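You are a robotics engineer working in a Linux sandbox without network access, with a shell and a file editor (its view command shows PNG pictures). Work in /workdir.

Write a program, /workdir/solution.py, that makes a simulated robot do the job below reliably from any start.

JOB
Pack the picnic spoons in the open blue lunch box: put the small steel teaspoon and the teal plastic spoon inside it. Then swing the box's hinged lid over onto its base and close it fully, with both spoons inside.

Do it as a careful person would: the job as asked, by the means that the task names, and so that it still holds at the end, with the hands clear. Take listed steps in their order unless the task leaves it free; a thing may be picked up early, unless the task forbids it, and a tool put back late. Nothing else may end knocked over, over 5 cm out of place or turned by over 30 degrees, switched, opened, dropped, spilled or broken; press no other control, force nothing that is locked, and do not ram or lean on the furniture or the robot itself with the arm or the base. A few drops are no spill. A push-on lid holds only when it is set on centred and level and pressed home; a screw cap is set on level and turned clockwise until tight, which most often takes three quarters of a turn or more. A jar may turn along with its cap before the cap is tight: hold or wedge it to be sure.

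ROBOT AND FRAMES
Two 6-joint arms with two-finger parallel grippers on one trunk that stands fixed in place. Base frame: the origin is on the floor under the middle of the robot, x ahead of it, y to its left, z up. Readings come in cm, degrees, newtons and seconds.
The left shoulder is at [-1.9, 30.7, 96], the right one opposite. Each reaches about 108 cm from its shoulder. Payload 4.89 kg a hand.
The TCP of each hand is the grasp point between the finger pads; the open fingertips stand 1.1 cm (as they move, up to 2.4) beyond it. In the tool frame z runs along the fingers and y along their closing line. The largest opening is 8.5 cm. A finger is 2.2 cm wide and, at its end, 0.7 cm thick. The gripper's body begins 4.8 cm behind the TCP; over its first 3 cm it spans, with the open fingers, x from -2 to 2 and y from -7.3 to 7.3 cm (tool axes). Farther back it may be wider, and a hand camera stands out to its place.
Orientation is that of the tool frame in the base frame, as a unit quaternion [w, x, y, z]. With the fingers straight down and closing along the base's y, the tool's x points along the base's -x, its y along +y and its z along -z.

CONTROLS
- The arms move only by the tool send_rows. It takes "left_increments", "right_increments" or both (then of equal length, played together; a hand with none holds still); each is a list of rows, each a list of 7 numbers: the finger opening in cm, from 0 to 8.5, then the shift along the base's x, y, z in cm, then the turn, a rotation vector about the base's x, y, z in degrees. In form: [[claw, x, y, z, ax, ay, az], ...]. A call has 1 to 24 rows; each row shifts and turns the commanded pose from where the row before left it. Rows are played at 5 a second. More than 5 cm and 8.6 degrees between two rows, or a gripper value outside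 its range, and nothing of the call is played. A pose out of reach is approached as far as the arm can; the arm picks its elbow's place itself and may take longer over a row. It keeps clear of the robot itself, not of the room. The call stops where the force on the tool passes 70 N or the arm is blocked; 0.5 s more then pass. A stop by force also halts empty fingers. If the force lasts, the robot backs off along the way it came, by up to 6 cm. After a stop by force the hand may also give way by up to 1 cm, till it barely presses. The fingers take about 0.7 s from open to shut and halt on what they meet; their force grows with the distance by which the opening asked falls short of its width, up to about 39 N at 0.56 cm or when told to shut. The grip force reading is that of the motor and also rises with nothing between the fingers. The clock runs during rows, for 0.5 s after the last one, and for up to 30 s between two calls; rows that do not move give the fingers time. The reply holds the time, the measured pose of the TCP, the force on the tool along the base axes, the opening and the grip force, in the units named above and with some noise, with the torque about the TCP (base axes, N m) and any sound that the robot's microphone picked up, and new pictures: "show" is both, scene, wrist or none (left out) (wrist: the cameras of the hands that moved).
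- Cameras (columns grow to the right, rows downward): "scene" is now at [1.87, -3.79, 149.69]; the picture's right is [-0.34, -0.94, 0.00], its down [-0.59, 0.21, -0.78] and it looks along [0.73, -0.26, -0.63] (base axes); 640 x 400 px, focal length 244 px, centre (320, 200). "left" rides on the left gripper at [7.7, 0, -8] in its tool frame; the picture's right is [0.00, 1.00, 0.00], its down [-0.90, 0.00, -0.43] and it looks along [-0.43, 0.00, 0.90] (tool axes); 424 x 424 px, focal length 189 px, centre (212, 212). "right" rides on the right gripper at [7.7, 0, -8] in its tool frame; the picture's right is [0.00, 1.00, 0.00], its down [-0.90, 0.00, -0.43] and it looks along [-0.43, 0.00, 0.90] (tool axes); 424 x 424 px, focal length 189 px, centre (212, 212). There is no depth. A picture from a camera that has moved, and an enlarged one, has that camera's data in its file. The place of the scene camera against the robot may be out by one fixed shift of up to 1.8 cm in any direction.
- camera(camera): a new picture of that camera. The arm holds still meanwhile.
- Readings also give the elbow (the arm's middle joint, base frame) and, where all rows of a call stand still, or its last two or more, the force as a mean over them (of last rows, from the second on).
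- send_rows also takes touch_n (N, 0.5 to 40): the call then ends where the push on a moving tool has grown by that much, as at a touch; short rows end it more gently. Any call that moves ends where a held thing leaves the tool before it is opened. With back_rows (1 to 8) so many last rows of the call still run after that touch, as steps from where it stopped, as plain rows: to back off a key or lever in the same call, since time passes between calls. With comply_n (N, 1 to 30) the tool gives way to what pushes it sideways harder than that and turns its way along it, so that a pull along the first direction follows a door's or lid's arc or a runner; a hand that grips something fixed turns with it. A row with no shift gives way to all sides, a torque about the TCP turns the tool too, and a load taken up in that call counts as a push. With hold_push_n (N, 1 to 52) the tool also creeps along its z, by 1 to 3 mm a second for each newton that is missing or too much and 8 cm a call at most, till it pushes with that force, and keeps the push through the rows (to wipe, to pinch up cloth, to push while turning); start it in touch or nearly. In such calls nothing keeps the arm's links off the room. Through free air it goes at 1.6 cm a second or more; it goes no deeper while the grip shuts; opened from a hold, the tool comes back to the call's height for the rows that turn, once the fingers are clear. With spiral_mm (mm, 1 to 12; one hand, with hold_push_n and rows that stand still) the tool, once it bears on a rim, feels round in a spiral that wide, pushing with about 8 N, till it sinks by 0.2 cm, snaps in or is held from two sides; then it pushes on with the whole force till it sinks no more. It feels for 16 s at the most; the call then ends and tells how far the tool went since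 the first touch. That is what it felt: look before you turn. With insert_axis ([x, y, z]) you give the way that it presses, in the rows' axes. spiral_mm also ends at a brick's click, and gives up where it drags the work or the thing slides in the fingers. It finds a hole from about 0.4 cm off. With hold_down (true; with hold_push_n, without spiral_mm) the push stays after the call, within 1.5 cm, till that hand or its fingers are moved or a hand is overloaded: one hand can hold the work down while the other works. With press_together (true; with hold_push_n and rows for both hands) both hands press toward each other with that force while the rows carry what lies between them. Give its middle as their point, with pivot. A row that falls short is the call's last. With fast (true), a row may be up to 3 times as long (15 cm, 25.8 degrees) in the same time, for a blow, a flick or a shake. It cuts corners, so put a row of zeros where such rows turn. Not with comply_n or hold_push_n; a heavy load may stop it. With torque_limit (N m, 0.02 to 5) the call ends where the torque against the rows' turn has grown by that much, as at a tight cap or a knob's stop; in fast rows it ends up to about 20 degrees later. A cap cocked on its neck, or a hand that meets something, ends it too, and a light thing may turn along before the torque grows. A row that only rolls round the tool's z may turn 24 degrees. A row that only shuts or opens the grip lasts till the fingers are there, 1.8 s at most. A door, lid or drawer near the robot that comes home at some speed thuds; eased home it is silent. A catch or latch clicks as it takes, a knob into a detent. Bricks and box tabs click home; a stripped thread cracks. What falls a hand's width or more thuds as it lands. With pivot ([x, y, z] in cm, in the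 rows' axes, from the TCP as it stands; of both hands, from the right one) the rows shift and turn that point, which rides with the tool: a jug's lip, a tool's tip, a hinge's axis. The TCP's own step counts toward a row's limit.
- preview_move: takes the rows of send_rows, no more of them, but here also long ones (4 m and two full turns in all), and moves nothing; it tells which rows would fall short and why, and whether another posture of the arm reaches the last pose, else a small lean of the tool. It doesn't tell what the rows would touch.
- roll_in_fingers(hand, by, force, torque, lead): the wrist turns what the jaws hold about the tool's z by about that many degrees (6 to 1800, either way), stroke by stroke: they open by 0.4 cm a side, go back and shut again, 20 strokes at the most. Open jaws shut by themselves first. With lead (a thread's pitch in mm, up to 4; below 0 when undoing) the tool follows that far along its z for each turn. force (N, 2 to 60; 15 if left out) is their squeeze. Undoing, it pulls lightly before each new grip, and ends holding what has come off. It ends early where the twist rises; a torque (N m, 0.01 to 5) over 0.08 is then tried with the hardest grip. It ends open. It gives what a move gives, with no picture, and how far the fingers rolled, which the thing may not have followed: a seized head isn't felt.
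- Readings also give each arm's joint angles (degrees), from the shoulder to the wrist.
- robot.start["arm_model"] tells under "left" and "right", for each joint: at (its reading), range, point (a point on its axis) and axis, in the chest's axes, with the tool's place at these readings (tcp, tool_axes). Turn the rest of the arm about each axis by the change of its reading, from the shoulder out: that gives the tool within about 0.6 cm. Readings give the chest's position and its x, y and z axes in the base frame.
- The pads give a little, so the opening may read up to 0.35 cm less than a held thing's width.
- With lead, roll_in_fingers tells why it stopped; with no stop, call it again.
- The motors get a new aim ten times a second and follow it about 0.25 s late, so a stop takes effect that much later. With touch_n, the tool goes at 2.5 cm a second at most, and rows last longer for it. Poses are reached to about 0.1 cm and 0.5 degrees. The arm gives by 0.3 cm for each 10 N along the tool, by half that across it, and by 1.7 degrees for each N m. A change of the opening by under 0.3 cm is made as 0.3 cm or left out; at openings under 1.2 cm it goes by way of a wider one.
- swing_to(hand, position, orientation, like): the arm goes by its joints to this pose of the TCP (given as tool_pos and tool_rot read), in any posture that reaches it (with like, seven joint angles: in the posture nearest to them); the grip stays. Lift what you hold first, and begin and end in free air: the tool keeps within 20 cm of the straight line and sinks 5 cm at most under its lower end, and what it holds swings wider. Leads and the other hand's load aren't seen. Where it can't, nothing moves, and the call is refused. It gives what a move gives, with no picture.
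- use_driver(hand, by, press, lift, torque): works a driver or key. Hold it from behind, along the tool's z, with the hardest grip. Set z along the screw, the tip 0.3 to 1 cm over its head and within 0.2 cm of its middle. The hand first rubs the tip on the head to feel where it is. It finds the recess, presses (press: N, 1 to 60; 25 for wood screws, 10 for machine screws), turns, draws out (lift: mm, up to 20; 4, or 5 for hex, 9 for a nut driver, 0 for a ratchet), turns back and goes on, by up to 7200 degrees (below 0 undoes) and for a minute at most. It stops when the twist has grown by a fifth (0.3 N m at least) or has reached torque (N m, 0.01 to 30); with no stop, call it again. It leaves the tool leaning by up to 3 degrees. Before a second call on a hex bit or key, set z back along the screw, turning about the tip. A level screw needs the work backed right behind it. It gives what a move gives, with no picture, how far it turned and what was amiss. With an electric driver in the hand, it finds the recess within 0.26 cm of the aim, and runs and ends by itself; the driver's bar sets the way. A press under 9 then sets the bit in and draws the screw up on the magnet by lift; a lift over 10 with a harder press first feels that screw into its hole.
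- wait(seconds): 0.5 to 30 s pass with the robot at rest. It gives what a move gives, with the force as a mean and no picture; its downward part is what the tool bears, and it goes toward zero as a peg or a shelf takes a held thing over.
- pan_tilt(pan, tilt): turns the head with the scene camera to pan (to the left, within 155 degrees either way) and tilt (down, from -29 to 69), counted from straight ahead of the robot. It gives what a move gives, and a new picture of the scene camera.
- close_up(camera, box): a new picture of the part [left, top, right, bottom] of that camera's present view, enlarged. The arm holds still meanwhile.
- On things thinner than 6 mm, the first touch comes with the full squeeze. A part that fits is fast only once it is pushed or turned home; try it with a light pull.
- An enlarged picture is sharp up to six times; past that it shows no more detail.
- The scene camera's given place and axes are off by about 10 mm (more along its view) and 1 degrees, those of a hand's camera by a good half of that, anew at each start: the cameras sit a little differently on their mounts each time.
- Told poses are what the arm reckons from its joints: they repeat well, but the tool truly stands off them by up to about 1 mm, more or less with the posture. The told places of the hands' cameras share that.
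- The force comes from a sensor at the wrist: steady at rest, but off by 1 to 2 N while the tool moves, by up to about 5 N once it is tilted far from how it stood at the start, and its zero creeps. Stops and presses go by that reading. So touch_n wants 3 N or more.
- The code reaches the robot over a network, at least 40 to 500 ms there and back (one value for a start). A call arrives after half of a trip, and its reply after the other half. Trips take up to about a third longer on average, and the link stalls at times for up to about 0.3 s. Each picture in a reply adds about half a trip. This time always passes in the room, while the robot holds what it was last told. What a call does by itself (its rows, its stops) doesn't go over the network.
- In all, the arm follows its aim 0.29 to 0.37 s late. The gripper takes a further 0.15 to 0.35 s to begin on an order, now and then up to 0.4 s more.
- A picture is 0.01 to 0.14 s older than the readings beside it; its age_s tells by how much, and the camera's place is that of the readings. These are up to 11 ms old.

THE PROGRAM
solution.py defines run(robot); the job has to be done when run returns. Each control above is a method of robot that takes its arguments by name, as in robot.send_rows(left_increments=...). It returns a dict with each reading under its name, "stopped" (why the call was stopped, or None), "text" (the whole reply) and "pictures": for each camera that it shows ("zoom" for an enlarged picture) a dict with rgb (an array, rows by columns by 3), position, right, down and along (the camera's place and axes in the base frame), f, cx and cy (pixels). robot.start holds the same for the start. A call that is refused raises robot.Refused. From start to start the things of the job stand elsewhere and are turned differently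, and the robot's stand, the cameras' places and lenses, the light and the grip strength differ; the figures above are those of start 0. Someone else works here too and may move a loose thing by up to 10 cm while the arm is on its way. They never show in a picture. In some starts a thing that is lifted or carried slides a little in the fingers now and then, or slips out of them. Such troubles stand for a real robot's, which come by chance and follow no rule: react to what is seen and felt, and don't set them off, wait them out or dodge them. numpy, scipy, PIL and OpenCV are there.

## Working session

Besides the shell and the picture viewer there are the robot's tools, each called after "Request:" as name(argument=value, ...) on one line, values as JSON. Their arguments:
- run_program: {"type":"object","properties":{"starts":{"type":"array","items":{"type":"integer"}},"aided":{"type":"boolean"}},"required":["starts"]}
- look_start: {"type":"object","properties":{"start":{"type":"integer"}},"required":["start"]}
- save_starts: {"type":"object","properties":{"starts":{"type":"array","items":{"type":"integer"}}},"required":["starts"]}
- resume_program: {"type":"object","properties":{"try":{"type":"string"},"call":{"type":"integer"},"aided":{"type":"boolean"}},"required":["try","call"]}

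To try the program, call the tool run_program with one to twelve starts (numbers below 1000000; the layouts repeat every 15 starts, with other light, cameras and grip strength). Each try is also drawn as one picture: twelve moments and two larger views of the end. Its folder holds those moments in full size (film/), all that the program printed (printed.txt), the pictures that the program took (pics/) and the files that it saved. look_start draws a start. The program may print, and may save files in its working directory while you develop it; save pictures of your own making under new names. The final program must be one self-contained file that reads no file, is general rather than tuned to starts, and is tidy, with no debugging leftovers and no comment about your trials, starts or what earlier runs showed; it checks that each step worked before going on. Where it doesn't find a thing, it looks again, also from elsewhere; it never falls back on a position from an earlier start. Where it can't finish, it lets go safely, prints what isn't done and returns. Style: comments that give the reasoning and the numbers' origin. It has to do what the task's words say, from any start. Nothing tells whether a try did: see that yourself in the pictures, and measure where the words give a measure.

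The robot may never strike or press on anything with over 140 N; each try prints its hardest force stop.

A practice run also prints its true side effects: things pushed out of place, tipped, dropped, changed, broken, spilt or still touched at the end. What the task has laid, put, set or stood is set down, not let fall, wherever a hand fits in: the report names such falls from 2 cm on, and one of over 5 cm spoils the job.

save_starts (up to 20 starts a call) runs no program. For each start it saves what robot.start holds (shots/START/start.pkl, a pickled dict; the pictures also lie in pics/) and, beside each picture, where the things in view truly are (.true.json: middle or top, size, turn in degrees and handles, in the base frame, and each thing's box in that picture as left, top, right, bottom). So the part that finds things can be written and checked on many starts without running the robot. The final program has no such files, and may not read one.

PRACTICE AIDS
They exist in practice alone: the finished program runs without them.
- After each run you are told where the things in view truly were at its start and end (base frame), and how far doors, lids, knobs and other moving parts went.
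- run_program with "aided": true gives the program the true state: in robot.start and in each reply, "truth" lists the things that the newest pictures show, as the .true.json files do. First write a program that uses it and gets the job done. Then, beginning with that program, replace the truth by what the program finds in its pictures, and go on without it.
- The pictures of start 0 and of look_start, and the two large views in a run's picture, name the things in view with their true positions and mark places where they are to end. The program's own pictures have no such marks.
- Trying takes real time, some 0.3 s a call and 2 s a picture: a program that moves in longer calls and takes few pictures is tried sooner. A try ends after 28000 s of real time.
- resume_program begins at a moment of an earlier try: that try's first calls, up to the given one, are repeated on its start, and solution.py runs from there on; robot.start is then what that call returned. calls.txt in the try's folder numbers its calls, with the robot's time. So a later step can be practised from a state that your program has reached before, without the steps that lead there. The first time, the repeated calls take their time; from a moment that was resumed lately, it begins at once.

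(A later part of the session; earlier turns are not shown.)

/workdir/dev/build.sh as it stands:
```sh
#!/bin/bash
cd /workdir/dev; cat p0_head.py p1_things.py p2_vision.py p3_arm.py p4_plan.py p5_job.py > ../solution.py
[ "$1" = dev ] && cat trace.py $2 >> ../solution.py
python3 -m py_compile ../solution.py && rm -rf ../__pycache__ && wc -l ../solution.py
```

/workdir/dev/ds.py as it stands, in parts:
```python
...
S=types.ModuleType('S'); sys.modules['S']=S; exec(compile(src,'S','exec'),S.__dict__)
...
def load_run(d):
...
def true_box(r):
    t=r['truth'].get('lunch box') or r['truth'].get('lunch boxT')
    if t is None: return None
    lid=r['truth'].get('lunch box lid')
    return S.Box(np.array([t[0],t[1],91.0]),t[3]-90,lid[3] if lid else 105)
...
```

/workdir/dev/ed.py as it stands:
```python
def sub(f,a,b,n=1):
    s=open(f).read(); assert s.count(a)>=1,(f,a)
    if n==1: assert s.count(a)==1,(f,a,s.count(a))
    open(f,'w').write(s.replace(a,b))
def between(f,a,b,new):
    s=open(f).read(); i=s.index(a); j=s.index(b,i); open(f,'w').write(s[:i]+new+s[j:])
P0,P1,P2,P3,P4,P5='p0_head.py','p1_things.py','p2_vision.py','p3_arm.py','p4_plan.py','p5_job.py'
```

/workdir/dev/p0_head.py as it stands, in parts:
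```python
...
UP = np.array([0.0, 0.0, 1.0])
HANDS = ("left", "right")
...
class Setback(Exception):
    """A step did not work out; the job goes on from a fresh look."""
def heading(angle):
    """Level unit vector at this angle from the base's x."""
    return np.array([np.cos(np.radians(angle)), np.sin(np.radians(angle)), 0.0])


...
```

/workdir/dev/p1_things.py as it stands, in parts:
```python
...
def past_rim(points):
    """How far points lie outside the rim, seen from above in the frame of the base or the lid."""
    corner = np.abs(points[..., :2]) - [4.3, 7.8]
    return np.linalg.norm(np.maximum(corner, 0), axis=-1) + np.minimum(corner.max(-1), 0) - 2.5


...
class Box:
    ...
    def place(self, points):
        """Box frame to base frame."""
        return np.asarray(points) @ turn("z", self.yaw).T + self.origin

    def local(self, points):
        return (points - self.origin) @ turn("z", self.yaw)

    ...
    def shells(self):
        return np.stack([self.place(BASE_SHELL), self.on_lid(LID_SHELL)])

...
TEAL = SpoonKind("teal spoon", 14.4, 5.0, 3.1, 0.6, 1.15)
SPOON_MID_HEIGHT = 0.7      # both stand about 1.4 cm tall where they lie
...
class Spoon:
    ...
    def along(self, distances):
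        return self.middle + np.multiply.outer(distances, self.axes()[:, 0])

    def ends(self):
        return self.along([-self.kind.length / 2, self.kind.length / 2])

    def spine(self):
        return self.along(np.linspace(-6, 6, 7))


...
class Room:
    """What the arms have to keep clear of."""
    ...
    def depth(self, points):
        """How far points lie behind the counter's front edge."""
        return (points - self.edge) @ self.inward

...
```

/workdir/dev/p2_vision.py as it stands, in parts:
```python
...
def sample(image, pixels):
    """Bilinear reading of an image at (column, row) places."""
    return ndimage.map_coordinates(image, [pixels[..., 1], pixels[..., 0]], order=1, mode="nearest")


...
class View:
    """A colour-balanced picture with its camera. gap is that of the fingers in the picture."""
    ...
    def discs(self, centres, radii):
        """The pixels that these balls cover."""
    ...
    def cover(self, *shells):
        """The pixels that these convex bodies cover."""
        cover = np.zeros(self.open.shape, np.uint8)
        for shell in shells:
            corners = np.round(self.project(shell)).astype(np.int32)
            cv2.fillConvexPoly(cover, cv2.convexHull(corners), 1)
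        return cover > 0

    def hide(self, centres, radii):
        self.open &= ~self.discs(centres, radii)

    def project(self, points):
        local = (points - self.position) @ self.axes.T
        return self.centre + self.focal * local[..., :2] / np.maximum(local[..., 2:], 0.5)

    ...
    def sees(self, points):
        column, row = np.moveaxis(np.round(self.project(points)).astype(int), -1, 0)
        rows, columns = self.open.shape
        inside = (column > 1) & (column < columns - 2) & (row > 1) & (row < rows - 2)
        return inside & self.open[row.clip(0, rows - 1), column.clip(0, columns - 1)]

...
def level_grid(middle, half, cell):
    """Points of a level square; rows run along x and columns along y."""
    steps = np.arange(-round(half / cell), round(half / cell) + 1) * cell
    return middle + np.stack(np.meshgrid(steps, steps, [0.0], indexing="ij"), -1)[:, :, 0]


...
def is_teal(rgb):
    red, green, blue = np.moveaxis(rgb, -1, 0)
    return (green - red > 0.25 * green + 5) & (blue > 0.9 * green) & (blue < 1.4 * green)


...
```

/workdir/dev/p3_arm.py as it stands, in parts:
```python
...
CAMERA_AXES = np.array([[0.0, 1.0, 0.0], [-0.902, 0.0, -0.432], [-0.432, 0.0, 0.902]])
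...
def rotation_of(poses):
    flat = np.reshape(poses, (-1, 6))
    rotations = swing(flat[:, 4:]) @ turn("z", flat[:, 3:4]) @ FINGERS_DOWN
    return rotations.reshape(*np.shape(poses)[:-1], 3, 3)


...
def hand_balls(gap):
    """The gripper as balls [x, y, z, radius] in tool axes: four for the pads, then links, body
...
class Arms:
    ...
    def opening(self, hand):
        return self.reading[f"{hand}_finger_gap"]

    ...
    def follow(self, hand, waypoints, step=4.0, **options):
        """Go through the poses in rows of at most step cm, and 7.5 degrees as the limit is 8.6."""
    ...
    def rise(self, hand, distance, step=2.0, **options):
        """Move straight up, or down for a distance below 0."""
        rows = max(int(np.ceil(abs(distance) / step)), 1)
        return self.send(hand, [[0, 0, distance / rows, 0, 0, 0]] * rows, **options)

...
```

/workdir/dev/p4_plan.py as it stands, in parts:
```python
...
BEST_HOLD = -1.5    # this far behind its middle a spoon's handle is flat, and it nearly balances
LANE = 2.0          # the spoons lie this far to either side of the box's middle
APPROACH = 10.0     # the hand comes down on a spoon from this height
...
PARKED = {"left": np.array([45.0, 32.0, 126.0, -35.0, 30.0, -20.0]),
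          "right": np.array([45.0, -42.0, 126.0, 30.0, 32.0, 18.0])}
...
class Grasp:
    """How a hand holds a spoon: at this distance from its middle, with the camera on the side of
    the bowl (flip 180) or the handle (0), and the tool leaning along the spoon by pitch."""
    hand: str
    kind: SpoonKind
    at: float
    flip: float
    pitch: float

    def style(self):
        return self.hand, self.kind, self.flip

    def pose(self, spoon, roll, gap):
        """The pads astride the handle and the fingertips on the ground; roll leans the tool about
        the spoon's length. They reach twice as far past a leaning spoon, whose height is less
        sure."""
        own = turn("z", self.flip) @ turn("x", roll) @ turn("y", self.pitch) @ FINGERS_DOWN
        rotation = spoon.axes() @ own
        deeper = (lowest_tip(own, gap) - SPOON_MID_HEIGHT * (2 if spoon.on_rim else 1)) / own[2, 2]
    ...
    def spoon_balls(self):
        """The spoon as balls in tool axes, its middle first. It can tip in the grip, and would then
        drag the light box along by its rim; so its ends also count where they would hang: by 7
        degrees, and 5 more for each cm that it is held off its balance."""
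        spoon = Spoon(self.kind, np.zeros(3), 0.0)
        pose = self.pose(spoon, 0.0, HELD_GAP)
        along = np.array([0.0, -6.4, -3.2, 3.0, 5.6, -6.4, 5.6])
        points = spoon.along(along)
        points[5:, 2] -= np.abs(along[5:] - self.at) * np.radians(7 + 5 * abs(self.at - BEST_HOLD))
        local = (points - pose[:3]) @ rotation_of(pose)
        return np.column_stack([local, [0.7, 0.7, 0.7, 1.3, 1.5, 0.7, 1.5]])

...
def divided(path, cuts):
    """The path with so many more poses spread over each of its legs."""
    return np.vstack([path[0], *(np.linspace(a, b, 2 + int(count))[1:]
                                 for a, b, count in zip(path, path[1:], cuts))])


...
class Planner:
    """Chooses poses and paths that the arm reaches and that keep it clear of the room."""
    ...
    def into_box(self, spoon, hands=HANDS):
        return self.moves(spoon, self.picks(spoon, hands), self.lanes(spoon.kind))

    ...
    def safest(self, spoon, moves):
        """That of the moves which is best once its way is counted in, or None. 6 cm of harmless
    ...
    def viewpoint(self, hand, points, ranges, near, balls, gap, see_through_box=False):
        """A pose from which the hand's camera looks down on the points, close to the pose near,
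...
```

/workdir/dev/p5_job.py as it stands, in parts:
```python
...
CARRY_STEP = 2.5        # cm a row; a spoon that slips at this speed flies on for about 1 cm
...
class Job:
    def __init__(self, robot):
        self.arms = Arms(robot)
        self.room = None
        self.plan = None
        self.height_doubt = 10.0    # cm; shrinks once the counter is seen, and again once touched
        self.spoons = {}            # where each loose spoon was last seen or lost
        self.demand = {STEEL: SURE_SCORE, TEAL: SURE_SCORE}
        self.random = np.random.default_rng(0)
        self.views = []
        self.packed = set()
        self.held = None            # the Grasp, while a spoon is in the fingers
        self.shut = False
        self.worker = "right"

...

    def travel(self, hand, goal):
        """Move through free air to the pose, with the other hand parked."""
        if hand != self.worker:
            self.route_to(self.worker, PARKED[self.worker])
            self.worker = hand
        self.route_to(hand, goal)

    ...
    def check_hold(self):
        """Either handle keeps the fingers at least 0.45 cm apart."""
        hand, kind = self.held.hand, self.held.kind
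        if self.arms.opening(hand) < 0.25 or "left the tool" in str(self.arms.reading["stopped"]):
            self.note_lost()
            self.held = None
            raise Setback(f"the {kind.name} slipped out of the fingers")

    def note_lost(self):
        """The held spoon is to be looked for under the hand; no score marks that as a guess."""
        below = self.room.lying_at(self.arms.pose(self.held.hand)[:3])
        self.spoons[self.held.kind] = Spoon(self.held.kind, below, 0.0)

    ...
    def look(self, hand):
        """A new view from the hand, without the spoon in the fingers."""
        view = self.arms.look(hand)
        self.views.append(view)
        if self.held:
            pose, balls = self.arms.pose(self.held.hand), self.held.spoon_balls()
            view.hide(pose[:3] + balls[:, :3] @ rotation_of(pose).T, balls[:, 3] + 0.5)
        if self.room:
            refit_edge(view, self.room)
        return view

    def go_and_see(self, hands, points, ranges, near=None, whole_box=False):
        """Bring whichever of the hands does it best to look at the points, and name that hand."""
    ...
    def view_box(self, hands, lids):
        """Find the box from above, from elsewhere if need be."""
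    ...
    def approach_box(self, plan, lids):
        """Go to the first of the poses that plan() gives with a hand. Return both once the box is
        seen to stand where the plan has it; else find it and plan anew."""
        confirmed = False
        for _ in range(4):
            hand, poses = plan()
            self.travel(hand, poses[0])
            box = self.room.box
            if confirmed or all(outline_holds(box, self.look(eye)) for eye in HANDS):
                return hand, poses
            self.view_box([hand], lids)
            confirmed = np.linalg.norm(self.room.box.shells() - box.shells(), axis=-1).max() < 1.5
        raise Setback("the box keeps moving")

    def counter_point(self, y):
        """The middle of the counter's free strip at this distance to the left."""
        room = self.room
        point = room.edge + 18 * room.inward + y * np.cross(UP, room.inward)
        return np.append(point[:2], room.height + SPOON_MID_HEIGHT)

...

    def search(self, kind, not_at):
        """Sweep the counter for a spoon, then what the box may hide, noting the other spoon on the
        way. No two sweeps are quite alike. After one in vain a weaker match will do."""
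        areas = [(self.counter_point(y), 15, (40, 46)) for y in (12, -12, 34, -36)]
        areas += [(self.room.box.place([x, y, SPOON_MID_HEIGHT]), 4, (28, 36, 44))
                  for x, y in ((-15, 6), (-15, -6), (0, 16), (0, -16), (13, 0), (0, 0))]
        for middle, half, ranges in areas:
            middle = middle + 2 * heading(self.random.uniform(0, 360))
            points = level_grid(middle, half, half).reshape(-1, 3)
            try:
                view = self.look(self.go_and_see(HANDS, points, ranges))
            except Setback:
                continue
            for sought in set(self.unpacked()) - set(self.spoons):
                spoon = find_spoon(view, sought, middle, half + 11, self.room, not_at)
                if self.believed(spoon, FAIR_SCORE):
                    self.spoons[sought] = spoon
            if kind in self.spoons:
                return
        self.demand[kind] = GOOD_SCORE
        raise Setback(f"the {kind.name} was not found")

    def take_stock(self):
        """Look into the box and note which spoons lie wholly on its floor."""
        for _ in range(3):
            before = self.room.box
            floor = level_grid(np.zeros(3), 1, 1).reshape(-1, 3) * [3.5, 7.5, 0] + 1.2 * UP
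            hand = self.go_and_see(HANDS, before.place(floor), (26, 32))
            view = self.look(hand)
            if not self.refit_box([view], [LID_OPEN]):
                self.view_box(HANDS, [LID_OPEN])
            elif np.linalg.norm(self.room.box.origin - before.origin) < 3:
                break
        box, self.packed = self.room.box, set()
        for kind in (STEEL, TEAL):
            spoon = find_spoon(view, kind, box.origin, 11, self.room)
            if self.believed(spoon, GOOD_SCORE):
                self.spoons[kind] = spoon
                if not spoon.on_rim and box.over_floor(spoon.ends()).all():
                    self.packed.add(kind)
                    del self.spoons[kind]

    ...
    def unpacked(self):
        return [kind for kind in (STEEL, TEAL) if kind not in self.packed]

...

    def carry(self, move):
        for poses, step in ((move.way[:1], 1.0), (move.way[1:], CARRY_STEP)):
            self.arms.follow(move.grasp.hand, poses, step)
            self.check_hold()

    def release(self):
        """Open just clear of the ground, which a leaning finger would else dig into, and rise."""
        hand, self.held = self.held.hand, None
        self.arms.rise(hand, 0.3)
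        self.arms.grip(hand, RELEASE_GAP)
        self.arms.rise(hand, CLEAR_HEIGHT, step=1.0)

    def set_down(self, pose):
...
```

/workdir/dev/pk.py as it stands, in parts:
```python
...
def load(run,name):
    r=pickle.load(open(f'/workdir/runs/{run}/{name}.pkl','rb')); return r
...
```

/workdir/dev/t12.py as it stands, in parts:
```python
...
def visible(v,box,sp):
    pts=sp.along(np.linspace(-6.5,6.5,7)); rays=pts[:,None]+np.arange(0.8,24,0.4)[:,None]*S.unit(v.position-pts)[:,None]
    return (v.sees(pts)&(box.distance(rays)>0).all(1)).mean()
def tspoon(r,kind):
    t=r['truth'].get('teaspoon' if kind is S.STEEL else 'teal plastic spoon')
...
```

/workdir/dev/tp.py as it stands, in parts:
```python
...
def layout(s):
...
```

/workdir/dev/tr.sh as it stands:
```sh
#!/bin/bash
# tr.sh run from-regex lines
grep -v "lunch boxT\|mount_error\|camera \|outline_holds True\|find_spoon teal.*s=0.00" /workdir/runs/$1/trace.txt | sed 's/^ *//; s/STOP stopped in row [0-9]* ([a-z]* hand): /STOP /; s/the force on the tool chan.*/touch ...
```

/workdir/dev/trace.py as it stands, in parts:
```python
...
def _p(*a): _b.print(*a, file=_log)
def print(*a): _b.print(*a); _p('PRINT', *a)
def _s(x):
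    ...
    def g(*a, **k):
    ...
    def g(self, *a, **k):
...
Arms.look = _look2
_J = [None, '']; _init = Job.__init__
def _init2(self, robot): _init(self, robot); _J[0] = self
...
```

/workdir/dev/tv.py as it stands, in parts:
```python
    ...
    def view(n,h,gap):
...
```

```bash
cd /workdir/dev; cat > t35.py <<'E'
import glob,re,collections,numpy as np
N=0
num=r'-?\d+\.?\d*'
for f in sorted(glob.glob('/workdir/runs/0*/trace.txt')):
    if int(f.split('/')[-2][:3])<8: continue
    step='';H=[];kind='';cur=None;last={}
    def flush():
        global N
        if len(H)>1:
            N+=1
            dz=[h[2][2]-h[1][2] for h in H]; t=[h[3] for h in H]; d=[np.linalg.norm(h[2]-h[1]) for h in H]
            if max(abs(np.array(d)-d[0]))>0.35 or max(t)-t[0]>24: print(f.split('/')[-2][1:].replace('start',''),kind[:4],' '.join('%s%d:%.1f/%d'%(h[0][0],h[4],x,h[3]) for h,x in list(zip(H,d))[:7]))
    lines=open(f).read().split('\n')+['      #0 end']
    for l in lines:
        if not l: continue
        m=re.match(r'\s+#(\d+) ',l)
        if m or l[0]!=' ':
            if cur and kind in last and 0.3<cur[2]<1.6 and 'touch' not in cur[4] and 'force on' not in cur[4]: H.append((cur[0],cur[1],np.array(last[kind][:3]),last[kind][4],cur[3]))
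            cur=None
        if 'choose_move' in l: flush(); H=[]; kind='teaspoon' if 'stee' in l else 'teal plastic spoon'
        if l[0]!=' ': step=l.split()[0]
        if m and ' gap ' in l: cur=(step,np.array([float(x) for x in re.findall(num,l.split('[')[1])[:3]]),float(re.search(r'gap (\S+)',l)[1]),int(m[1]),l)
        if 'TRUE te' in l: last[l.split('TRUE ')[1].split(' [')[0]]=[float(x) for x in re.findall(num,l)]
    flush()
print(N)
E
python t35.py
```

```text
08_0 teal p24:28.8/0 p25:29.7/0 p28:52.0/0 p32:54.6/0
09_1 teal p23:9.2/0 p24:11.6/0 p27:38.0/0 p31:37.6/0 s34:37.9/0 s35:34.4/0 s36:40.1/0
09_2 teal p28:22.4/0 p29:23.5/0 v32:51.2/0 v34:54.1/0 v38:53.8/0
09_3 teal p42:27.1/0 p43:28.0/0 p46:44.6/0 p50:45.0/0
09_6 teal p28:16.7/0 p29:18.2/0 v32:41.4/0 v34:32.9/0 v35:33.0/0 v39:33.6/0
10_10 teal p24:17.6/0 p25:18.4/0 p26:18.1/0 s28:17.5/0
10_10 teal p54:17.4/0 p55:18.4/0 p56:18.0/0 s58:17.5/0
10_10 teal p98:22.3/0 p99:23.9/0 p100:22.7/0 s102:22.3/0
10_10 teal p114:22.1/0 p115:23.8/0 p116:22.4/0 s118:22.1/0
10_10 teal p132:21.8/0 p133:23.4/0 p134:22.2/0 s136:21.8/0
10_11 teal p52:22.5/5 p53:23.6/5 p54:33.4/5 s58:32.7/5
10_14 teal p24:14.2/0 p25:16.1/0 p26:29.6/0 s30:28.7/0
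10_8 teal p24:10.0/0 p25:12.3/0 p26:41.0/0 s30:40.4/0
10_9 teal p77:21.1/0 p78:23.1/0 p79:21.5/0 s81:21.2/0
10_9 teal p93:21.2/0 p94:23.1/0 p95:21.5/0 s97:21.2/0
10_9 teal p111:21.5/0 p112:23.6/0 p113:22.0/0 s115:21.5/0
10_9 teal p145:21.4/0 p146:23.6/0 p147:21.8/0 s149:21.3/0
11_10 teal p60:21.5/0 p61:23.1/0 p62:9.0/0 p63:7.5/0 s67:4.0/0
11_12 teal p47:8.3/0 p48:10.6/0 p49:20.3/0 s53:19.2/0
11_13 teal p24:16.2/0 p25:16.4/0 p26:43.9/0 s30:43.4/0
11_13 teal p64:2.4/3 p65:3.0/8 p66:2.9/12 v68:2.8/13 v70:2.8/14 s74:2.5/12
11_5 teal p28:17.1/0 p29:18.5/0 p30:43.2/0 s34:42.7/0
11_9 teal p24:17.3/0 p25:18.7/0 p26:29.6/0 s30:28.9/0
12_1 teal p23:9.0/0 p24:12.7/0 p25:38.6/0 s28:37.6/0 s30:37.6/0
12_2 teal p24:22.4/0 p25:24.1/0 p26:54.1/0 s29:53.4/0 s31:53.4/0
12_4 teal p152:25.9/0 p153:27.8/0 p154:10.1/0 s158:5.5/0
12_7 teal p24:23.8/0 p25:24.9/0 p26:40.7/0 s30:39.7/0
13_27 teal p95:33.3/0 p96:34.3/0 p97:9.8/0 s101:4.7/0
13_28 teal p86:21.7/0 p87:23.4/0 p88:9.5/0 s92:4.4/0
13_30 teal p51:9.2/3 p52:12.8/3
13_31 teal p23:8.9/0 p24:12.6/0 p25:38.7/0 s28:37.7/0 s30:37.7/0
13_32 teal p24:22.3/0 p25:23.9/0 p26:54.3/0 s30:53.6/0
13_33 teal p25:19.3/0 p26:21.2/0 p27:44.7/0 s31:43.7/0
13_34 teal p48:11.4/0 p49:14.9/0 p50:33.8/0 s54:32.5/0
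13_35 teal p98:29.2/0 p99:30.3/0 p100:9.5/0 s103:4.2/0 s105:4.3/0
13_49 teas p85:2.4/13 p86:2.5/13 p87:2.4/12 p88:2.5/11 p89:2.3/87 s90:2.3/87 s92:2.2/89
13_49 teal p119:27.6/0 p120:29.0/0 p121:10.0/0 s124:4.7/0 s126:4.8/0
14_2 teal p24:22.4/0 p25:24.1/0 I26:40.6/0 I27:55.1/0
14_3 teal p25:19.0/0 p26:20.9/0 I27:53.6/0
14_6 teal p25:16.4/0 p26:18.5/0 I27:19.6/0 I28:26.8/0
14_8 teal p24:10.1/0 p25:13.5/0 p26:41.4/0 p27:40.9/0 s31:40.4/0
15_0 teal p53:19.7/177 p54:21.7/177 p55:16.5/177 p56:15.4/177 s60:14.0/177
15_0 teal p73:2.5/177 p74:3.9/145
16_0 teal p28:12.8/177 p29:15.5/177 p30:15.3/177 p31:14.0/177 s35:12.6/177
17_1 teal p23:9.1/0 p24:12.7/0
17_1 teal p54:14.4/25 p55:15.8/25 p56:10.6/25 p57:9.4/25 s61:8.3/25
17_11 teal p145:20.5/177 p146:22.3/177 p147:10.0/177 p148:8.0/177 s152:5.3/177
17_2 teal p24:22.5/0 p25:23.9/0 I26:59.1/0
17_3 teal p25:18.9/0 p26:20.9/0 I27:53.8/0
17_3 teal p137:13.5/6 p138:16.4/6 p139:9.7/6 p140:7.8/6 s144:9.2/6 p145:18.0/6 s146:15.3/6
17_6 teal p25:16.3/0 p26:17.3/0 I27:16.6/0
17_6 teal p125:15.2/177 p126:17.5/177 p127:9.3/177 p128:9.4/177 p129:7.4/177 s133:4.3/177
17_8 teal p57:30.4/0 p58:31.6/0 I59:12.0/0 I60:12.4/0
17_8 teal p74:14.2/0 p75:18.5/0 p76:11.2/0 p77:9.6/0 s81:7.5/0
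17_8 teal p95:3.9/0 p96:9.5/0 p97:9.2/0 p98:7.1/0 v101:33.9/0 v103:9.6/0 v104:7.5/0
17_8 teal p120:4.0/2 p121:9.5/0 p122:9.3/0 p123:7.2/0 s127:3.9/0
18_13 teal p23:16.3/0 p24:17.3/0 I25:34.2/0
18_13 teal p56:36.1/5 p57:38.1/5 p58:40.7/5 p59:40.2/5 s63:39.7/5
18_14 teal p66:31.0/29 p67:31.6/29 p68:13.0/29 p69:12.1/29 s73:11.4/29
18_2 teal p73:33.9/0 p74:35.1/0 p75:15.9/0 p76:14.7/0 s80:13.2/0
18_3 teal p25:19.1/0 p26:21.1/0 I27:31.0/0 I28:31.5/0
18_3 teal p89:11.6/6 p90:16.2/6 p91:11.4/6 p92:9.8/6 s96:7.7/6
18_7 teal p24:23.8/0 p25:24.8/0 p26:40.8/0 p27:40.3/0 s31:39.8/0
18_7 teal p63:2.6/177 p64:2.4/174 p65:3.7/150 p66:3.0/169 v68:3.0/168 v70:3.0/168 v71:3.0/168
18_8 teal p24:10.1/0 p25:13.5/0 p26:41.3/0 p27:40.9/0 s31:40.4/0
19_24 teal p61:24.5/0 p62:26.4/0 p63:15.6/0 p64:9.6/0 p65:7.6/0 s69:4.4/0
20_39 teal p24:17.3/0 p25:19.6/0 p26:30.0/0 p27:29.4/0 s31:28.7/0
20_40 teal p53:29.9/15 p54:31.0/15 p55:29.5/15 p56:38.2/15 p57:37.6/15 s61:36.9/15
20_41 teal p39:27.4/0 p40:28.8/0 p41:52.7/0 p42:52.3/0 s46:51.9/0
20_42 teal p71:110.2/0 p72:116.6/0 p73:124.7/0 p74:118.0/0 p75:116.0/0 s79:112.4/0
20_43 teal p22:16.0/0 p23:17.5/0 p24:44.8/0 p25:44.4/0 s29:43.9/0
20_44 teal p23:14.2/0 p24:17.1/0 p25:30.1/0 p26:29.3/0 s30:28.6/0
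20_50 teal p28:16.6/0 p29:18.2/0 p30:43.5/0 p31:43.0/0 s35:42.5/0
20_64 teal p138:31.4/0 p139:31.5/0 p140:9.8/0 p141:7.7/0 s145:4.5/0
22_49 teal p48:2.3/0 c49:3.0/12
22_52 teal p43:2.3/3 c44:2.3/3 c45:3.1/15 c46:3.1/18 s50:2.6/11
23_14 teal p38:2.4/1 c39:2.4/1 c40:2.1/15 s44:2.0/14
24_13 teal p135:2.3/2 c136:3.3/13 c137:3.2/18 s141:2.8/18
28_118 teal p204:2.5/2 c205:2.5/2 c206:3.0/16 s208:2.5/1
32_118 teal p59:2.3/4 c60:3.1/16 c61:3.3/27 v63:3.2/29 v65:3.2/36 v67:3.0/22 v68:2.8/22
32_122 teal p61:2.2/4 c62:2.2/5 c63:2.6/11 s65:2.2/0
32_131 teas p65:2.3/0 c66:3.1/17
268
```

```bash
cd /workdir/dev; head -c 1500 tp2.py; cat > t36.py <<'E'
from ds import *
np.set_printoptions(precision=1,suppress=True,linewidth=150)
box=S.Box(np.array([78.9,-9.6,91.1]),133.4,105)
room=S.Room(np.array([57,0,91.]),np.array([1,0,0.]),91.0,box,np.array([82.4,-32.3,112]))
P=S.Planner(room,{})
sp=S.Spoon(S.TEAL,np.array([67,0,91.7]),-120,1)
m=P.safest(sp,P.into_box(sp)); g=m.grasp
way=S.divided(m.way,[1]*len(m.way))
b=g.spoon_balls()[[1,0,4]]
for p in way:
    pts=p[:3]+b[:,:3]@S.rotation_of(p).T
    print(p[:4],'past rim',S.past_rim(box.local(pts)),'underside',pts[:,2]-0.7-91)
E
python t36.py
```

```text
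from tp import *
import cv2
from multiprocessing import Pool
def spoon_track(m):
    d=np.vstack([np.linspace(p,q,2+int(S.stride(p,q)/1.0))[1:] for p,q in zip(m.way,m.way[1:])]); b=m.grasp.spoon_balls()
    return d,d[:,None,:3]+b[:5,:3]@np.swapaxes(S.rotation_of(d),-1,-2)
def info(P,m):
    d,pts=spoon_track(m); g=m.grasp; h=pts[:,0,2]-91.7; dep=P.room.depth(pts[:,0]); ds=np.r_[0,S.stride(d[:-1],d[1:])]
    edge=0.5*np.exp(-dep/(0.7+.5*h))
    return f'{m.cost:.0f} {g.hand[0]} at{g.at} f{g.flip} p{g.pitch} len{ds.sum():.0f} h{h.min():.1f}-{h.max():.1f} dep{dep.min():.0f} cl{P.clearance(g.hand,d,g.balls()).min():.1f} lean{np.linalg.norm(d[:,4:],axis=1).max():.0f} E{edge@ds:.1f} H{P.hazard(g,d)@ds:.1f}'
def draw(room,ms,title):
    im=np.full((250,320,3),255,np.uint8)
    def px(p): return np.int32(np.stack([160-(p[...,1]-2)*4,225-room.depth(p)*5],-1))
    def px(p): return np.int32(np.stack([160-(p[...,1]-2)*4.2,215-room.depth(p)*4.2],-1))
    cv2.line(im,(0,215),(320,215),(0,0,0))
    for sh,c in zip(room.box.shells(),((200,120,60),(160,160,160))): cv2.polylines(im,[cv2.convexHull(px(sh))],True,c,2)
    for m in ms:
        d,pts=spoon_track(m)
        for p in pts[::4]:
            h=p[0,2]-91.7; c=(0,170,0) if h<3.5 else (0,190,230) if h<5.5 else (0,90,255) if h<9 else (200,0,200)
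            cv2.line(im,px(p[1]),px(p[4]),c); cv2.circle(im,px(p[4]),3,c)
        cv2.polylines(im,[px(pts[:,0])],False,(0,0,0),1)
    cv2.putText(im,title,(4,14),0,0.5,(0,0,0)); return im
def ba[67.8  1.3 95.9 60. ] past rim [10.2  8.4  6.8] underside [2.5 2.5 2.5]
[68.8  1.2 95.9 55.5] past rim [9.1 7.7 6.6] underside [2.5 2.5 2.5]
[69.8  1.1 95.9 50.9] past rim [8.  7.1 6.4] underside [2.5 2.5 2.5]
[70.6  0.7 96.  47.3] past rim [6.9 6.5 6.1] underside [2.5 2.6 2.7]
[71.4  0.4 96.1 43.7] past rim [5.8 5.8 5.7] underside [2.5 2.7 2.9]
[72.  -0.1 96.8 42.2] past rim [5.1 5.2 5.3] underside [3.2 3.5 3.8]
[72.6 -0.5 97.6 40.7] past rim [4.3 4.5 4.8] underside [3.9 4.3 4.7]
[73.3 -1.3 98.6 40.8] past rim [3.2 3.5 3.7] underside [4.9 5.3 5.8]
[74.1 -2.  99.6 40.9] past rim [2.1 2.4 2.6] underside [5.8 6.3 6.8]
[74.9 -3.  99.9 42.3] past rim [1.  1.1 1.1] underside [6.1 6.6 7.1]
[ 75.8  -3.9 100.2  43.7] past rim [-0.1 -0.2 -0.3] underside [6.4 6.9 7.4]
[ 76.2  -4.4 100.   44.7] past rim [-0.7 -0.9 -1.1] underside [6.3 6.8 7.2]
[76.7 -4.9 99.9 45.6] past rim [-1.3 -1.6 -1.9] underside [6.1 6.6 7. ]
[77.3 -5.6 99.5 45.7] past rim [-2.2 -2.5 -2.7] underside [5.8 6.2 6.5]
[77.8 -6.2 99.1 45.8] past rim [-3.1 -3.3 -3.6] underside [5.5 5.8 6. ]
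[78.4 -6.8 98.8 44.6] past rim [-3.9 -4.1 -4.2] underside [5.4 5.5 5.6]
[78.9 -7.4 98.6 43.4] past rim [-3.9 -4.8 -4.7] underside [5.2 5.2 5.2]
```

```bash
cd /workdir/dev; grep "find_spoon teal\|TRUE teal\|PRINT\|^pack\|^search\|^slide\|choose" /workdir/runs/032_start131/trace.txt | sed 's/^ *//; s/ [0-9.]*s$//; s/ plastic spoon//' | awk '!/s=0\.00$/' | cut -c1-100 | head -36
```

```text
TRUE teal [64.3, 29.6, 91.7] -76.0 0
pack t 16.2
search t 16.2
find_spoon teal[64.6 28.7 92.1] -79 s=0.31
choose_move -> move 73 left at-1.5 f180 p10 r0,-16 stee[ 76.4 -22.5  92.5] -98 s=0.00  0 h=91.43
PRINT Trying again: the fingers missed the steel teaspoon.
pack t 56.5
search t 56.5
find_spoon teal[66.2 21.7 92.1] 105 s=0.22
PRINT Trying again: the teal spoon was not found.
pack t 106.4
find_spoon teal[64.2 29.9 92.1] -77 s=0.86
choose_move -> move 69 left at-1.5 f180 p0 r0,-20 stee[ 75.5 -22.1  92.5] -98 s=0.00  0 h=91.43
PRINT Trying again: the steel teaspoon slipped out of the fingers.
pack t 165.1
find_spoon teal[64.4 29.9 91.7] -75 s=0.96
choose_move -> move 81 left at-1.5 f180 p0 r0,-4 teal[71.1 13.2 91.7] 0 s=1.00  0 h=90.97
TRUE teal [64.3, 29.6, 91.7] -77.0 1
TRUE teal [65.9, 29.6, 94.1] -77.0 1
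TRUE teal [71.8, 22.7, 94.1] 135.0 2
TRUE teal [71.4, 13.1, 94.1] -1.0 3
TRUE teal [71.4, 13.1, 91.7] -1.0 3
TRUE teal [71.4, 13.1, 92.0] -1.0 3
TRUE teal [71.3, 13.3, 91.7] -1.0 6
find_spoon teal[71.1 13.3 91.7] -1 s=0.95
choose_move -> move 67 right at-1.5 f0 p0 r0,-12 teal[ 72.1 -21.7  92.1] -99 s=0.00  0 h=90.97
TRUE teal [70.0, 13.7, 91.7] -4.0 0
PRINT Trying again: the teal spoon slipped out of the fingers.
pack t 297.8
find_spoon teal[70.3 13.9 91.7] -1 s=0.93
choose_move -> move 67 right at-1.5 f180 p-10 r0,-12 stee[ 76.1 -22.5  92.1] -98 s=0.00  0 h=90.97
pack t 341.4
find_spoon teal[69.9 13.7 91.7] -4 s=0.93
choose_move -> move 68 right at-1.5 f180 p0 r0,-12 teal[ 72.  -21.6  92.1] 82 s=0.00  1 h=90.97
TRUE teal [70.0, 13.7, 91.7] -5.0 1
TRUE teal [70.0, 13.7, 94.0] -5.0 1
```

```bash
cd /workdir/dev; cat > t37.py <<'E'
from t12 import *
import collections
S.cv2.setNumThreads(1)
def one(d):
    T=collections.defaultdict(list); B=collections.defaultdict(list)
    for r in load_run(d):
        if r['edge'] is None or true_box(r) is None or r['held']: continue
        sp=tspoon(r,S.TEAL); v=view(r); box=true_box(r)
        if box.lid<90: continue
        m=v.cover(*box.shells())&v.open; m=S.ndimage.binary_erosion(m,iterations=6)
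        if m.sum()>500 and (sp is None or np.linalg.norm(sp.middle-box.origin)>18):
            c=v.rgb[m]; c=c[(c[:,1]-c[:,0]>0.2*c[:,1]+5)]
            if len(c)>100: B[r['hand']].append(np.percentile(c[:,2]/c[:,1],[1,50]))
        if sp is None or np.linalg.norm(sp.middle-v.position)>55 or visible(v,box,sp)<0.9 or abs(sp.middle[2]-91.9)>.5: continue
        px=v.project(sp.along(np.linspace(3.6,5.8,7))); c=np.median([S.sample(v.rgb[...,k],px) for k in range(3)],axis=1)
        if c[1]-c[0]>0.15*c[1]: T[r['hand']].append([(c[1]-c[0])/c[1],c[2]/c[1]])
    return [(d.split('/')[-1],h,*np.median(T[h],0),*np.min(T[h],0),np.max(T[h],0)[1],*(np.median(B[h],0) if B[h] else [np.nan]*2)) for h in T]
ds=[d for d in sorted(glob.glob('/workdir/runs/*')) if os.path.exists(d+'/views.pkl') and int(d.split('/')[-1][:3])>=11]
seen={}; [seen.setdefault(d.split('start')[1],d) for d in ds[::-1]]
with Pool(2) as p: R=sum(p.map(one,list(seen.values())),[])
f=lambda x:' '.join([x[0],x[1]]+['%.2f'%y for y in x[2:]])
print(len(R),'cols: sat b/g minsat minb/g maxb/g box1% box50%')
for k,s in ((3,1),(3,-1),(2,1),(7,1)):
    print('--',k,s); [print(f(x)) for x in sorted([x for x in R if np.isfinite(x[k])],key=lambda x:s*x[k])[:4]]
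E
python t37.py
```

```text
85 cols: sat b/g minsat minb/g maxb/g box1% box50%
-- 3 1
032_start132 left 0.44 1.14 0.44 1.14 1.14 1.63 1.85
017_start11 right 0.55 1.14 0.39 1.13 1.17 1.71 1.78
024_start2 right 0.54 1.14 0.36 1.06 1.16 1.64 1.76
025_start8 right 0.44 1.15 0.37 1.13 1.17 1.64 1.77
-- 3 -1
013_start35 left 0.63 1.24 0.63 1.24 1.24 1.78 1.94
017_start11 left 0.65 1.22 0.57 1.21 1.23 1.72 1.90
020_start39 right 0.61 1.22 0.61 1.22 1.22 1.61 1.85
020_start64 right 0.72 1.21 0.66 1.21 1.23 1.63 1.90
-- 2 1
032_start132 left 0.44 1.14 0.44 1.14 1.14 1.63 1.85
025_start8 right 0.44 1.15 0.37 1.13 1.17 1.64 1.77
023_start1 right 0.45 1.16 0.45 1.16 1.16 1.69 1.84
032_start118 right 0.47 1.16 0.38 1.13 1.18 1.69 1.77
-- 7 1
022_start52 left 0.66 1.19 0.64 1.19 1.20 1.54 1.65
023_start10 right 0.60 1.17 0.48 1.16 1.24 1.56 1.77
011_start9 left 0.67 1.19 0.62 1.19 1.22 1.56 1.70
013_start33 left 0.55 1.18 0.42 1.16 1.19 1.57 1.74
```

```bash
cd /workdir/dev; cat > t38.py <<'E'
from t12 import *
import cv2
tiles=[]
for r in load('032_start131'):
    if r['edge'] is None or r['n']>62: continue
    sp=tspoon(r,S.TEAL); v=view(r); x,y=v.project(sp.middle).astype(int)
    print(r['n'],r['hand'],r['step'],v.position,x,y,v.sees(sp.spine()).mean().round(1))
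    if 0<x<424 and 0<y<424:
        im=(v.rgb*(0.6+0.4*v.open[...,None])).clip(0,255).astype(np.uint8); cv2.circle(im,(x,y),30,(255,0,0)); cv2.putText(im,str(r['n']),(5,30),0,1,(255,255,0),2)
        tiles.append(cv2.resize(im,(260,260)))
Image.fromarray(np.hstack(tiles[:6])).save('z.png')
E
python t38.py; ./tr.sh 032_start131 "^pack t 56" 8
```

```text
12 right view_box [ 54.3 -36.3 128.9] 394 164 1.0
15 left search [ 53.5  29.4 126.4] 199 -4 0.4
17 left search [ 75.8  20.2 113. ] 339 -42 0.0
29 right pick [ 71.6 -23.4 123.8] 459 234 0.0
31 right search [ 68.2 -11.8 129.8] 443 44 0.3
33 right search [ 70.3 -32.9 135.7] 632 -323 0.0
36 left search [ 56.9  29.1 126.3] 174 -31 0.3
39 right search [ 73.8 -62.5 136.3] 257 388 0.0
41 right search [ 86.7 -43.2 125. ] 105 294 1.0
43 right search [ 88.9 -40.  120.8] 148 252 1.0
45 right search [ 74.4 -42.1 127. ] 1 303 0.4
47 right search [ 77.9  -7.4 127. ] 26 196 0.9
49 right search [ 62.7 -14.5 126.6] -45 293 0.0
51 right search [ 68.3 -19.1 126.1] -6 339 0.3
53 right search [ 68.4 -17.8 122.8] -21 350 0.0
56 left pack [ 76.4  20.5 113. ] 336 -56 0.0
59 left pack [ 76.7  16.9 113. ] 103 218 1.0
pack t 56.5
search t 56.5
#30 t60.9 r n6 [77.44, -11.68, 124.14] Fz 0.2 gap 0.0  
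#32 t65.3 r n8 [78.39, -37.06, 129.85] Fz 0.0 gap 0.0  
#34 t70.6 r n12 [45.07, -41.92, 126.03] Fz 0.2 gap 0.0  
#35 t72.7 l n6 [62.46, 20.48, 124.65] Fz -0.9 gap 3.2  
find_spoon teal[66.2 21.7 92.1] 105 s=0.22
#37 t76.8 l n6 [44.99, 32.02, 125.95] Fz -1.2 gap 3.2  
```

View /workdir/dev/z.png

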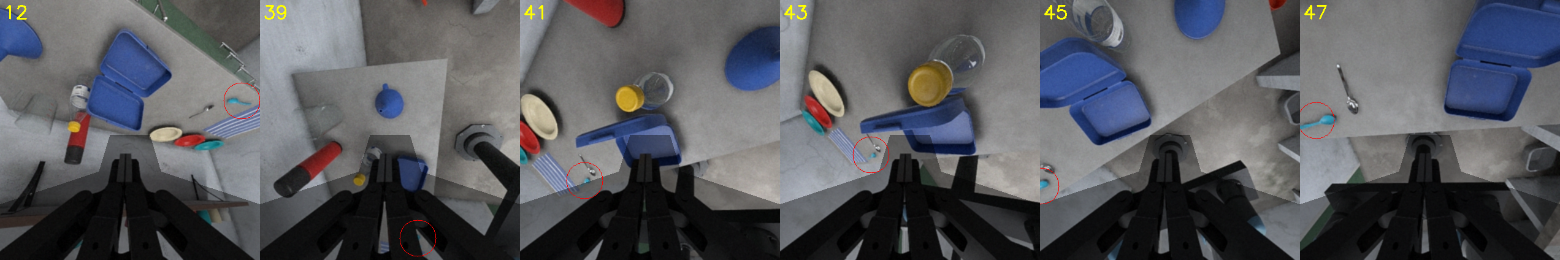

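```bash
cd /workdir/dev; head -c 1100 tp.py; cat > e.py <<'E'
from ed import *
between(P5,'''        """Sweep the counter for a spoon''','''            for sought in set(self.unpacked())''','''        """Sweep the counter for a spoon, then what the box may hide, noting the other spoon on the
        way. What a view leaves out of its area is looked at next. No two sweeps are quite alike.
        After one in vain a weaker match will do."""
        squares = [(self.counter_point(y), 17) for y in (12, -12, 34, -36)]
        squares += [(self.room.box.place([x, y, SPOON_MID_HEIGHT]), 4)
                    for x, y in ((-15, 6), (-15, -6), (0, 16), (0, -16), (13, 0), (0, 0))]
        areas = [level_grid(middle, half, half).reshape(-1, 3)
                 + 2 * heading(self.random.uniform(0, 360)) for middle, half in squares]
        while areas:
            points = areas.pop(0)
            try:
                view = self.look(self.go_and_see(HANDS, points, (30, 37, 45)))
            except Setback:
                continue
            seen, middle = view.sees(points), points.mean(0)
            half = np.abs(points - middle).max()
            if seen.any() and not seen.all():
                areas.insert(0, points[~seen])
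''')
E
python e.py
```

```text
from ds import *
import time,json
np.set_printoptions(precision=0,suppress=True)
E={0:(53.5,2.9),1:(56.7,7),2:(52.7,1.8),3:(65.3,4.9),4:(78.6,-3.5),5:(58.9,4.3),6:(53.7,2.1),7:(60.4,1.6),8:(53.8,-1.3),9:(58.3,6.5),10:(55.2,-.3),11:(58.7,3.8),12:(72,0),13:(56.6,-1.2),14:(55.6,-3.1)}
def layout(s):
    T={t['name']:t for t in json.load(open(f'../shots/{s}/pics/000_scene.true.json'))['things']}
    lid=T['lunch box lid']; piv=np.array(lid['pivot']); fr=S.unit((piv-lid['centre'])*[1,1,0])
    o=piv+7*fr; o[2]=91
    room=S.Room(np.array([E[s][0],0,91]),S.heading(E[s][1]),91.,S.Box(o,float(S.angle_of(fr))),np.array(T['lid']['centre']) if 'lid' in T else None)
    return room,[S.Spoon(k,np.array(T[n]['centre']),T[n]['yaw']) for k,n in((S.STEEL,'teaspoon'),(S.TEAL,'teal plastic spoon'))]
def carry(P,m,x):
    g=m.grasp; a=S.backed_off(g.pose(x,m.pick_roll,0.8),S.CARRY_HEIGHT)
    c,r,y=P.placing_in_box(g,x); b=S.shifted(g.pose(y,r,0.8),(S.CARRY_HEIGHT-.4)*S.UP)
    o=S.other(g.hand); bes=S.arm_at(o,S.PARKED[o],S.hand_balls(0))[1:]; t=time.process_time()
    try: w=P.route(g.hand,a,b,g.balls
```

```bash
cd /workdir/dev; cat > t39.py <<'E'
# coverage of one search sweep, simulated without pictures
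from tp import *
from t12 import visible
from multiprocessing import Pool
def one(a):
    s,gap=a
    room,_=layout(s); room.edge=room.edge+0.5*room.inward
    class A:
        def __init__(s): s.p=dict(S.PARKED); s.gap={'left':gap,'right':gap}
        def pose(s,h): return s.p[h]
    J=S.Job.__new__(S.Job); J.arms=A(); J.room=room; J.spoons={}; J.plan=S.Planner(room,J.spoons); J.held=None; J.packed=set(); J.demand={}; J.random=np.random.default_rng(s); J.worker='right'
    def travel(h,p): J.arms.p=dict(S.PARKED); J.arms.p[h]=p
    def look(h):
        p=J.arms.p[h]; R=S.rotation_of(p); ax=S.CAMERA_AXES@R.T
        return S.View(dict(position=p[:3]+R@S.CAMERA_AT,right=ax[0],down=ax[1],along=ax[2],f=189,cx=212,cy=212,rgb=np.zeros((424,424,3),np.uint8)),0,gap)
    V=[]
    def fs(view,kind,middle,half,*a):
        if kind is S.TEAL: V.append((view,middle,half))
        return S.Spoon(kind,middle,0)
    J.travel=travel; J.look=look; S.find_spoon=fs
    try: J.search(S.TEAL,[])
    except S.Setback: pass
    rng=np.random.default_rng(0); miss=[]; n=0
    while n<400:
        m=room.edge+rng.uniform(1.5,32)*room.inward+rng.uniform(-40,45)*np.cross(S.UP,room.inward); m[2]=91.7
        sp=S.Spoon(S.TEAL,m,rng.uniform(0,360))
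        if S.past_rim(room.box.local(sp.spine())).min()<1 or room.depth(sp.ends()).min()<-1: continue
        n+=1
        if not any(np.abs(m-c)[:2].max()<h and np.linalg.norm(v.position-m)<58 and visible(v,room.box,sp)>0.99 for v,c,h in V): miss.append((int(room.depth(m)),int(m[1])))
    return s,len(V),len(miss)/4,miss[:3]
with Pool(2) as p:
    for r in p.map(one,[(s,(0,3.2)[s%2]) for s in range(15)]): print(*r)
E
python t39.py; cp p5_job.py /tmp/p5new.py; python - <<'E'
old=open('/workdir/dev/bak4/p5_job.py').read(); new=open('/workdir/dev/p5_job.py').read()
g=lambda s:s[s.index('    def search('):s.index('    def take_stock')]
open('/workdir/dev/p5_job.py','w').write(new.replace(g(new),g(old)))
E
echo OLD; python t39.py | cut -d' ' -f3 | tr '\n' ' '; cp /tmp/p5new.py p5_job.py
```

```text
0 10 0.25 [(7, -31)]
1 10 2.75 [(19, -12), (18, -15), (21, -13)]
2 10 0.0 []
3 11 0.75 [(3, -33), (3, -30), (2, -28)]
4 10 3.25 [(26, -6), (26, -9), (28, -12)]
5 10 0.75 [(29, -2), (29, -3), (30, -6)]
6 10 2.5 [(12, -24), (28, -24), (31, -32)]
7 10 0.0 []
8 10 1.0 [(12, -39), (3, -37), (11, -39)]
9 10 0.5 [(23, 3), (18, -21)]
10 10 0.75 [(31, -17), (30, -13), (29, -12)]
11 10 3.75 [(28, -18), (28, -18), (27, -17)]
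12 10 1.75 [(31, -17), (30, -7), (29, -14)]
13 10 0.5 [(20, -24), (19, -22)]
14 10 1.75 [(22, -8), (22, -16), (19, -12)]
OLD
1.0 1.75 0.25 0.5 4.0 1.0 2.75 0.25 0.75 0.25 0.75 2.75 1.0 0.75 2.0 
```

```bash
cd /workdir/dev; grep "front_edge\|mount" /workdir/runs/032_start131/trace.txt; cat > t40.py <<'E'
from tp import *
room,sps=layout(11); room.edge=room.edge+0.5*room.inward; P=S.Planner(room,{})
for y in (12,34):
  for half,ranges in ((15,(40,46)),(17,(30,37,45))):
    o=[]
    for ang in range(0,360,60):
        m=room.edge+18*room.inward+y*np.cross(S.UP,room.inward)+2*S.heading(ang); m[2]=91.7
        pts=S.level_grid(m,half,half).reshape(-1,3)
        c,p=P.viewpoint('left',pts,ranges,S.PARKED['left'],S.hand_balls(0),0)
        R=S.rotation_of(p); ax=S.CAMERA_AXES@R.T
        v=S.View(dict(position=p[:3]+R@S.CAMERA_AT,right=ax[0],down=ax[1],along=ax[2],f=189,cx=212,cy=212,rgb=np.zeros((424,424,3),np.uint8)),0,0)
        o.append('%d:%d/9,%.1f'%(c,v.sees(pts).sum(),v.sees(sps[1].spine()).mean()))
    print(y,half,*o)
E
python t40.py
```

```text
    mount_error [-0.   0.1  1.1] 0.4s
    mount_error [0.3 0.4 0.6] 0.3s
    find_front_edge [60.2  0.  92. ] [1.  0.1 0. ] 0.0s
    find_front_edge [60.6  0.  91.4] [1.  0.1 0. ] 0.0s
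12 15 22:9/9,0.6 21:9/9,0.7 20:9/9,0.7 20:9/9,0.7 21:9/9,0.6 22:9/9,0.4
12 17 23:9/9,1.0 22:9/9,1.0 21:9/9,1.0 21:9/9,1.0 22:9/9,1.0 22:9/9,1.0
34 15 19:9/9,1.0 19:9/9,1.0 18:9/9,1.0 18:9/9,1.0 18:9/9,1.0 19:9/9,1.0
34 17 20:9/9,1.0 19:9/9,1.0 19:9/9,1.0 18:9/9,1.0 19:9/9,1.0 19:9/9,1.0
```

```bash
cd /workdir/dev; grep -n "\.edge" p?_*.py; cat > e.py <<'E'
from ed import *
sub(P5,"point = room.edge + 18 * room.inward + y * np.cross(UP, room.inward)","point = room.edge + 18 * room.inward + (y - room.edge[1]) * np.cross(UP, room.inward)")
# the hang of a spoon in the fingers
sub(P4,'''LANE = 2.0 ''','''# Degrees by which a spoon may hang from the fingers: in a sound grip, and once it may have slid.
FIRM_HANG, LOOSE_HANG = 7.0, 35.0
LANE = 2.0 ''')
sub(P4,'''    pitch: float

    def style''','''    pitch: float
    hang: float = FIRM_HANG

    def style''')
sub(P4,'''so its ends also count where they would hang: by 7
        degrees, and 5 more for each cm that it is held off its balance."""''','''so its ends also count where they would hang, with 5
        degrees more for each cm that it is held off its balance."""''')
sub(P4,'''        points[5:, 2] -= np.abs(along[5:] - self.at) * np.radians(7 + 5 * abs(self.at - BEST_HOLD))
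''','''        hang = np.radians(self.hang + 5 * abs(self.at - BEST_HOLD))
        points[5:, 2] -= np.abs(along[5:] - self.at) * np.sin(hang)
''')
sub(P5,'''    def note_lost(self):''','''    def seat(self):
        """How the spoon sits in the fingers: their opening, and the pixels of the hand's picture
        that have its colour. Steel has none of its own, but it tends to roll rather than tip, and
        that shows in the opening."""
        hand = self.held.hand
        view, (centres, radii) = self.arms.look(hand), self.spoon_in_hand()
        outline = is_teal(view.rgb) & view.discs(centres, radii + 1.0) & (self.held.kind is TEAL)
        return self.arms.opening(hand), ndimage.binary_fill_holes(outline)

    def check_seat(self, gap, outline):
        """A spoon that has slid in the fingers may hang low enough to catch the box's rim."""
        gap_now, outline_now = self.seat()
        change = (outline ^ outline_now).sum() / max((outline | outline_now).sum(), 1)
        if (abs(gap_now - gap) > 0.25 or change > 0.2) and self.regrasps < 4:
            self.regrasps += 1
            raise Setback(f"the {self.held.kind.name} has slid in the fingers")

    def note_lost(self):''')
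sub(P5,'''    def travel(self, hand, goal):''','''    def spoon_in_hand(self):
        """Centres and radii of the balls that cover the held spoon."""
        pose, balls = self.arms.pose(self.held.hand), self.held.spoon_balls()
        return pose[:3] + balls[:, :3] @ rotation_of(pose).T, balls[:, 3]

    def travel(self, hand, goal):''')
sub(P5,'''            pose, balls = self.arms.pose(self.held.hand), self.held.spoon_balls()
            view.hide(pose[:3] + balls[:, :3] @ rotation_of(pose).T, balls[:, 3] + 0.5)
''','''            centres, radii = self.spoon_in_hand()
            view.hide(centres, radii + 0.5)
''')
sub(P5,'''        self.shut = False
''','''        self.regrasps = 0
        self.shut = False
''')
between(P5,"    def carry(self","    def release",'''    def carry(self, move):
        """Lift the spoon and take it along its way, checking its seat before it climbs."""
        seat = self.seat()
        climb = max(int(np.argmax(move.way[:, 2] > move.way[0, 2] + 1)), 1)
        for poses, step in zip(np.split(move.way, [1, climb]), (1.0, CARRY_STEP, CARRY_STEP)):
            if len(poses):
                if poses[0, 2] > move.way[0, 2] + 1:
                    self.check_seat(*seat)
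                self.arms.follow(move.grasp.hand, poses, step)
                self.check_hold()

''')
sub(P5,'''                return hand, poses
            self.view_box([hand], lids)''','''                return hand, poses
            if self.held:       # it may be the spoon that has caught the rim: get it off upward
                self.held.hang = LOOSE_HANG
                self.arms.rise(hand, 4)
            self.view_box([hand], lids)''')
sub(P5,'''                if self.held:
                    inward =''','''                if self.held:
                    self.held.hang = LOOSE_HANG
                    inward =''')
sub('trace.py','''_J = [None, '']''','''_seat = Job.seat; _S = []
def _seat2(self):
    r = _seat(self); _S.append(r); _p('    seat', _s(self.held), r[0], r[1].sum()); return r
Job.seat = _seat2
_cs = Job.check_seat
def _cs2(self, gap, o):
    try: return _cs(self, gap, o)
    finally: n = _S[-1][1]; _p('    SEAT', self.held.kind.name[:4], _s(self.held), 'gap', gap, _S[-1][0], 'px', o.sum(), n.sum(), 'change %.2f' % ((o ^ n).sum() / max((o | n).sum(), 1)))
Job.check_seat = _cs2
_J = [None, '']''')
E
python e.py; ./build.sh dev
```

```text
p1_things.py:141:        return (points - self.edge) @ self.inward
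p2_vision.py:435:        room.edge, room.inward = feet[best[0]], np.cross(ways[best[1]], UP)
p5_job.py:166:        point = room.edge + 18 * room.inward + y * np.cross(UP, room.inward)
1913 ../solution.py
```

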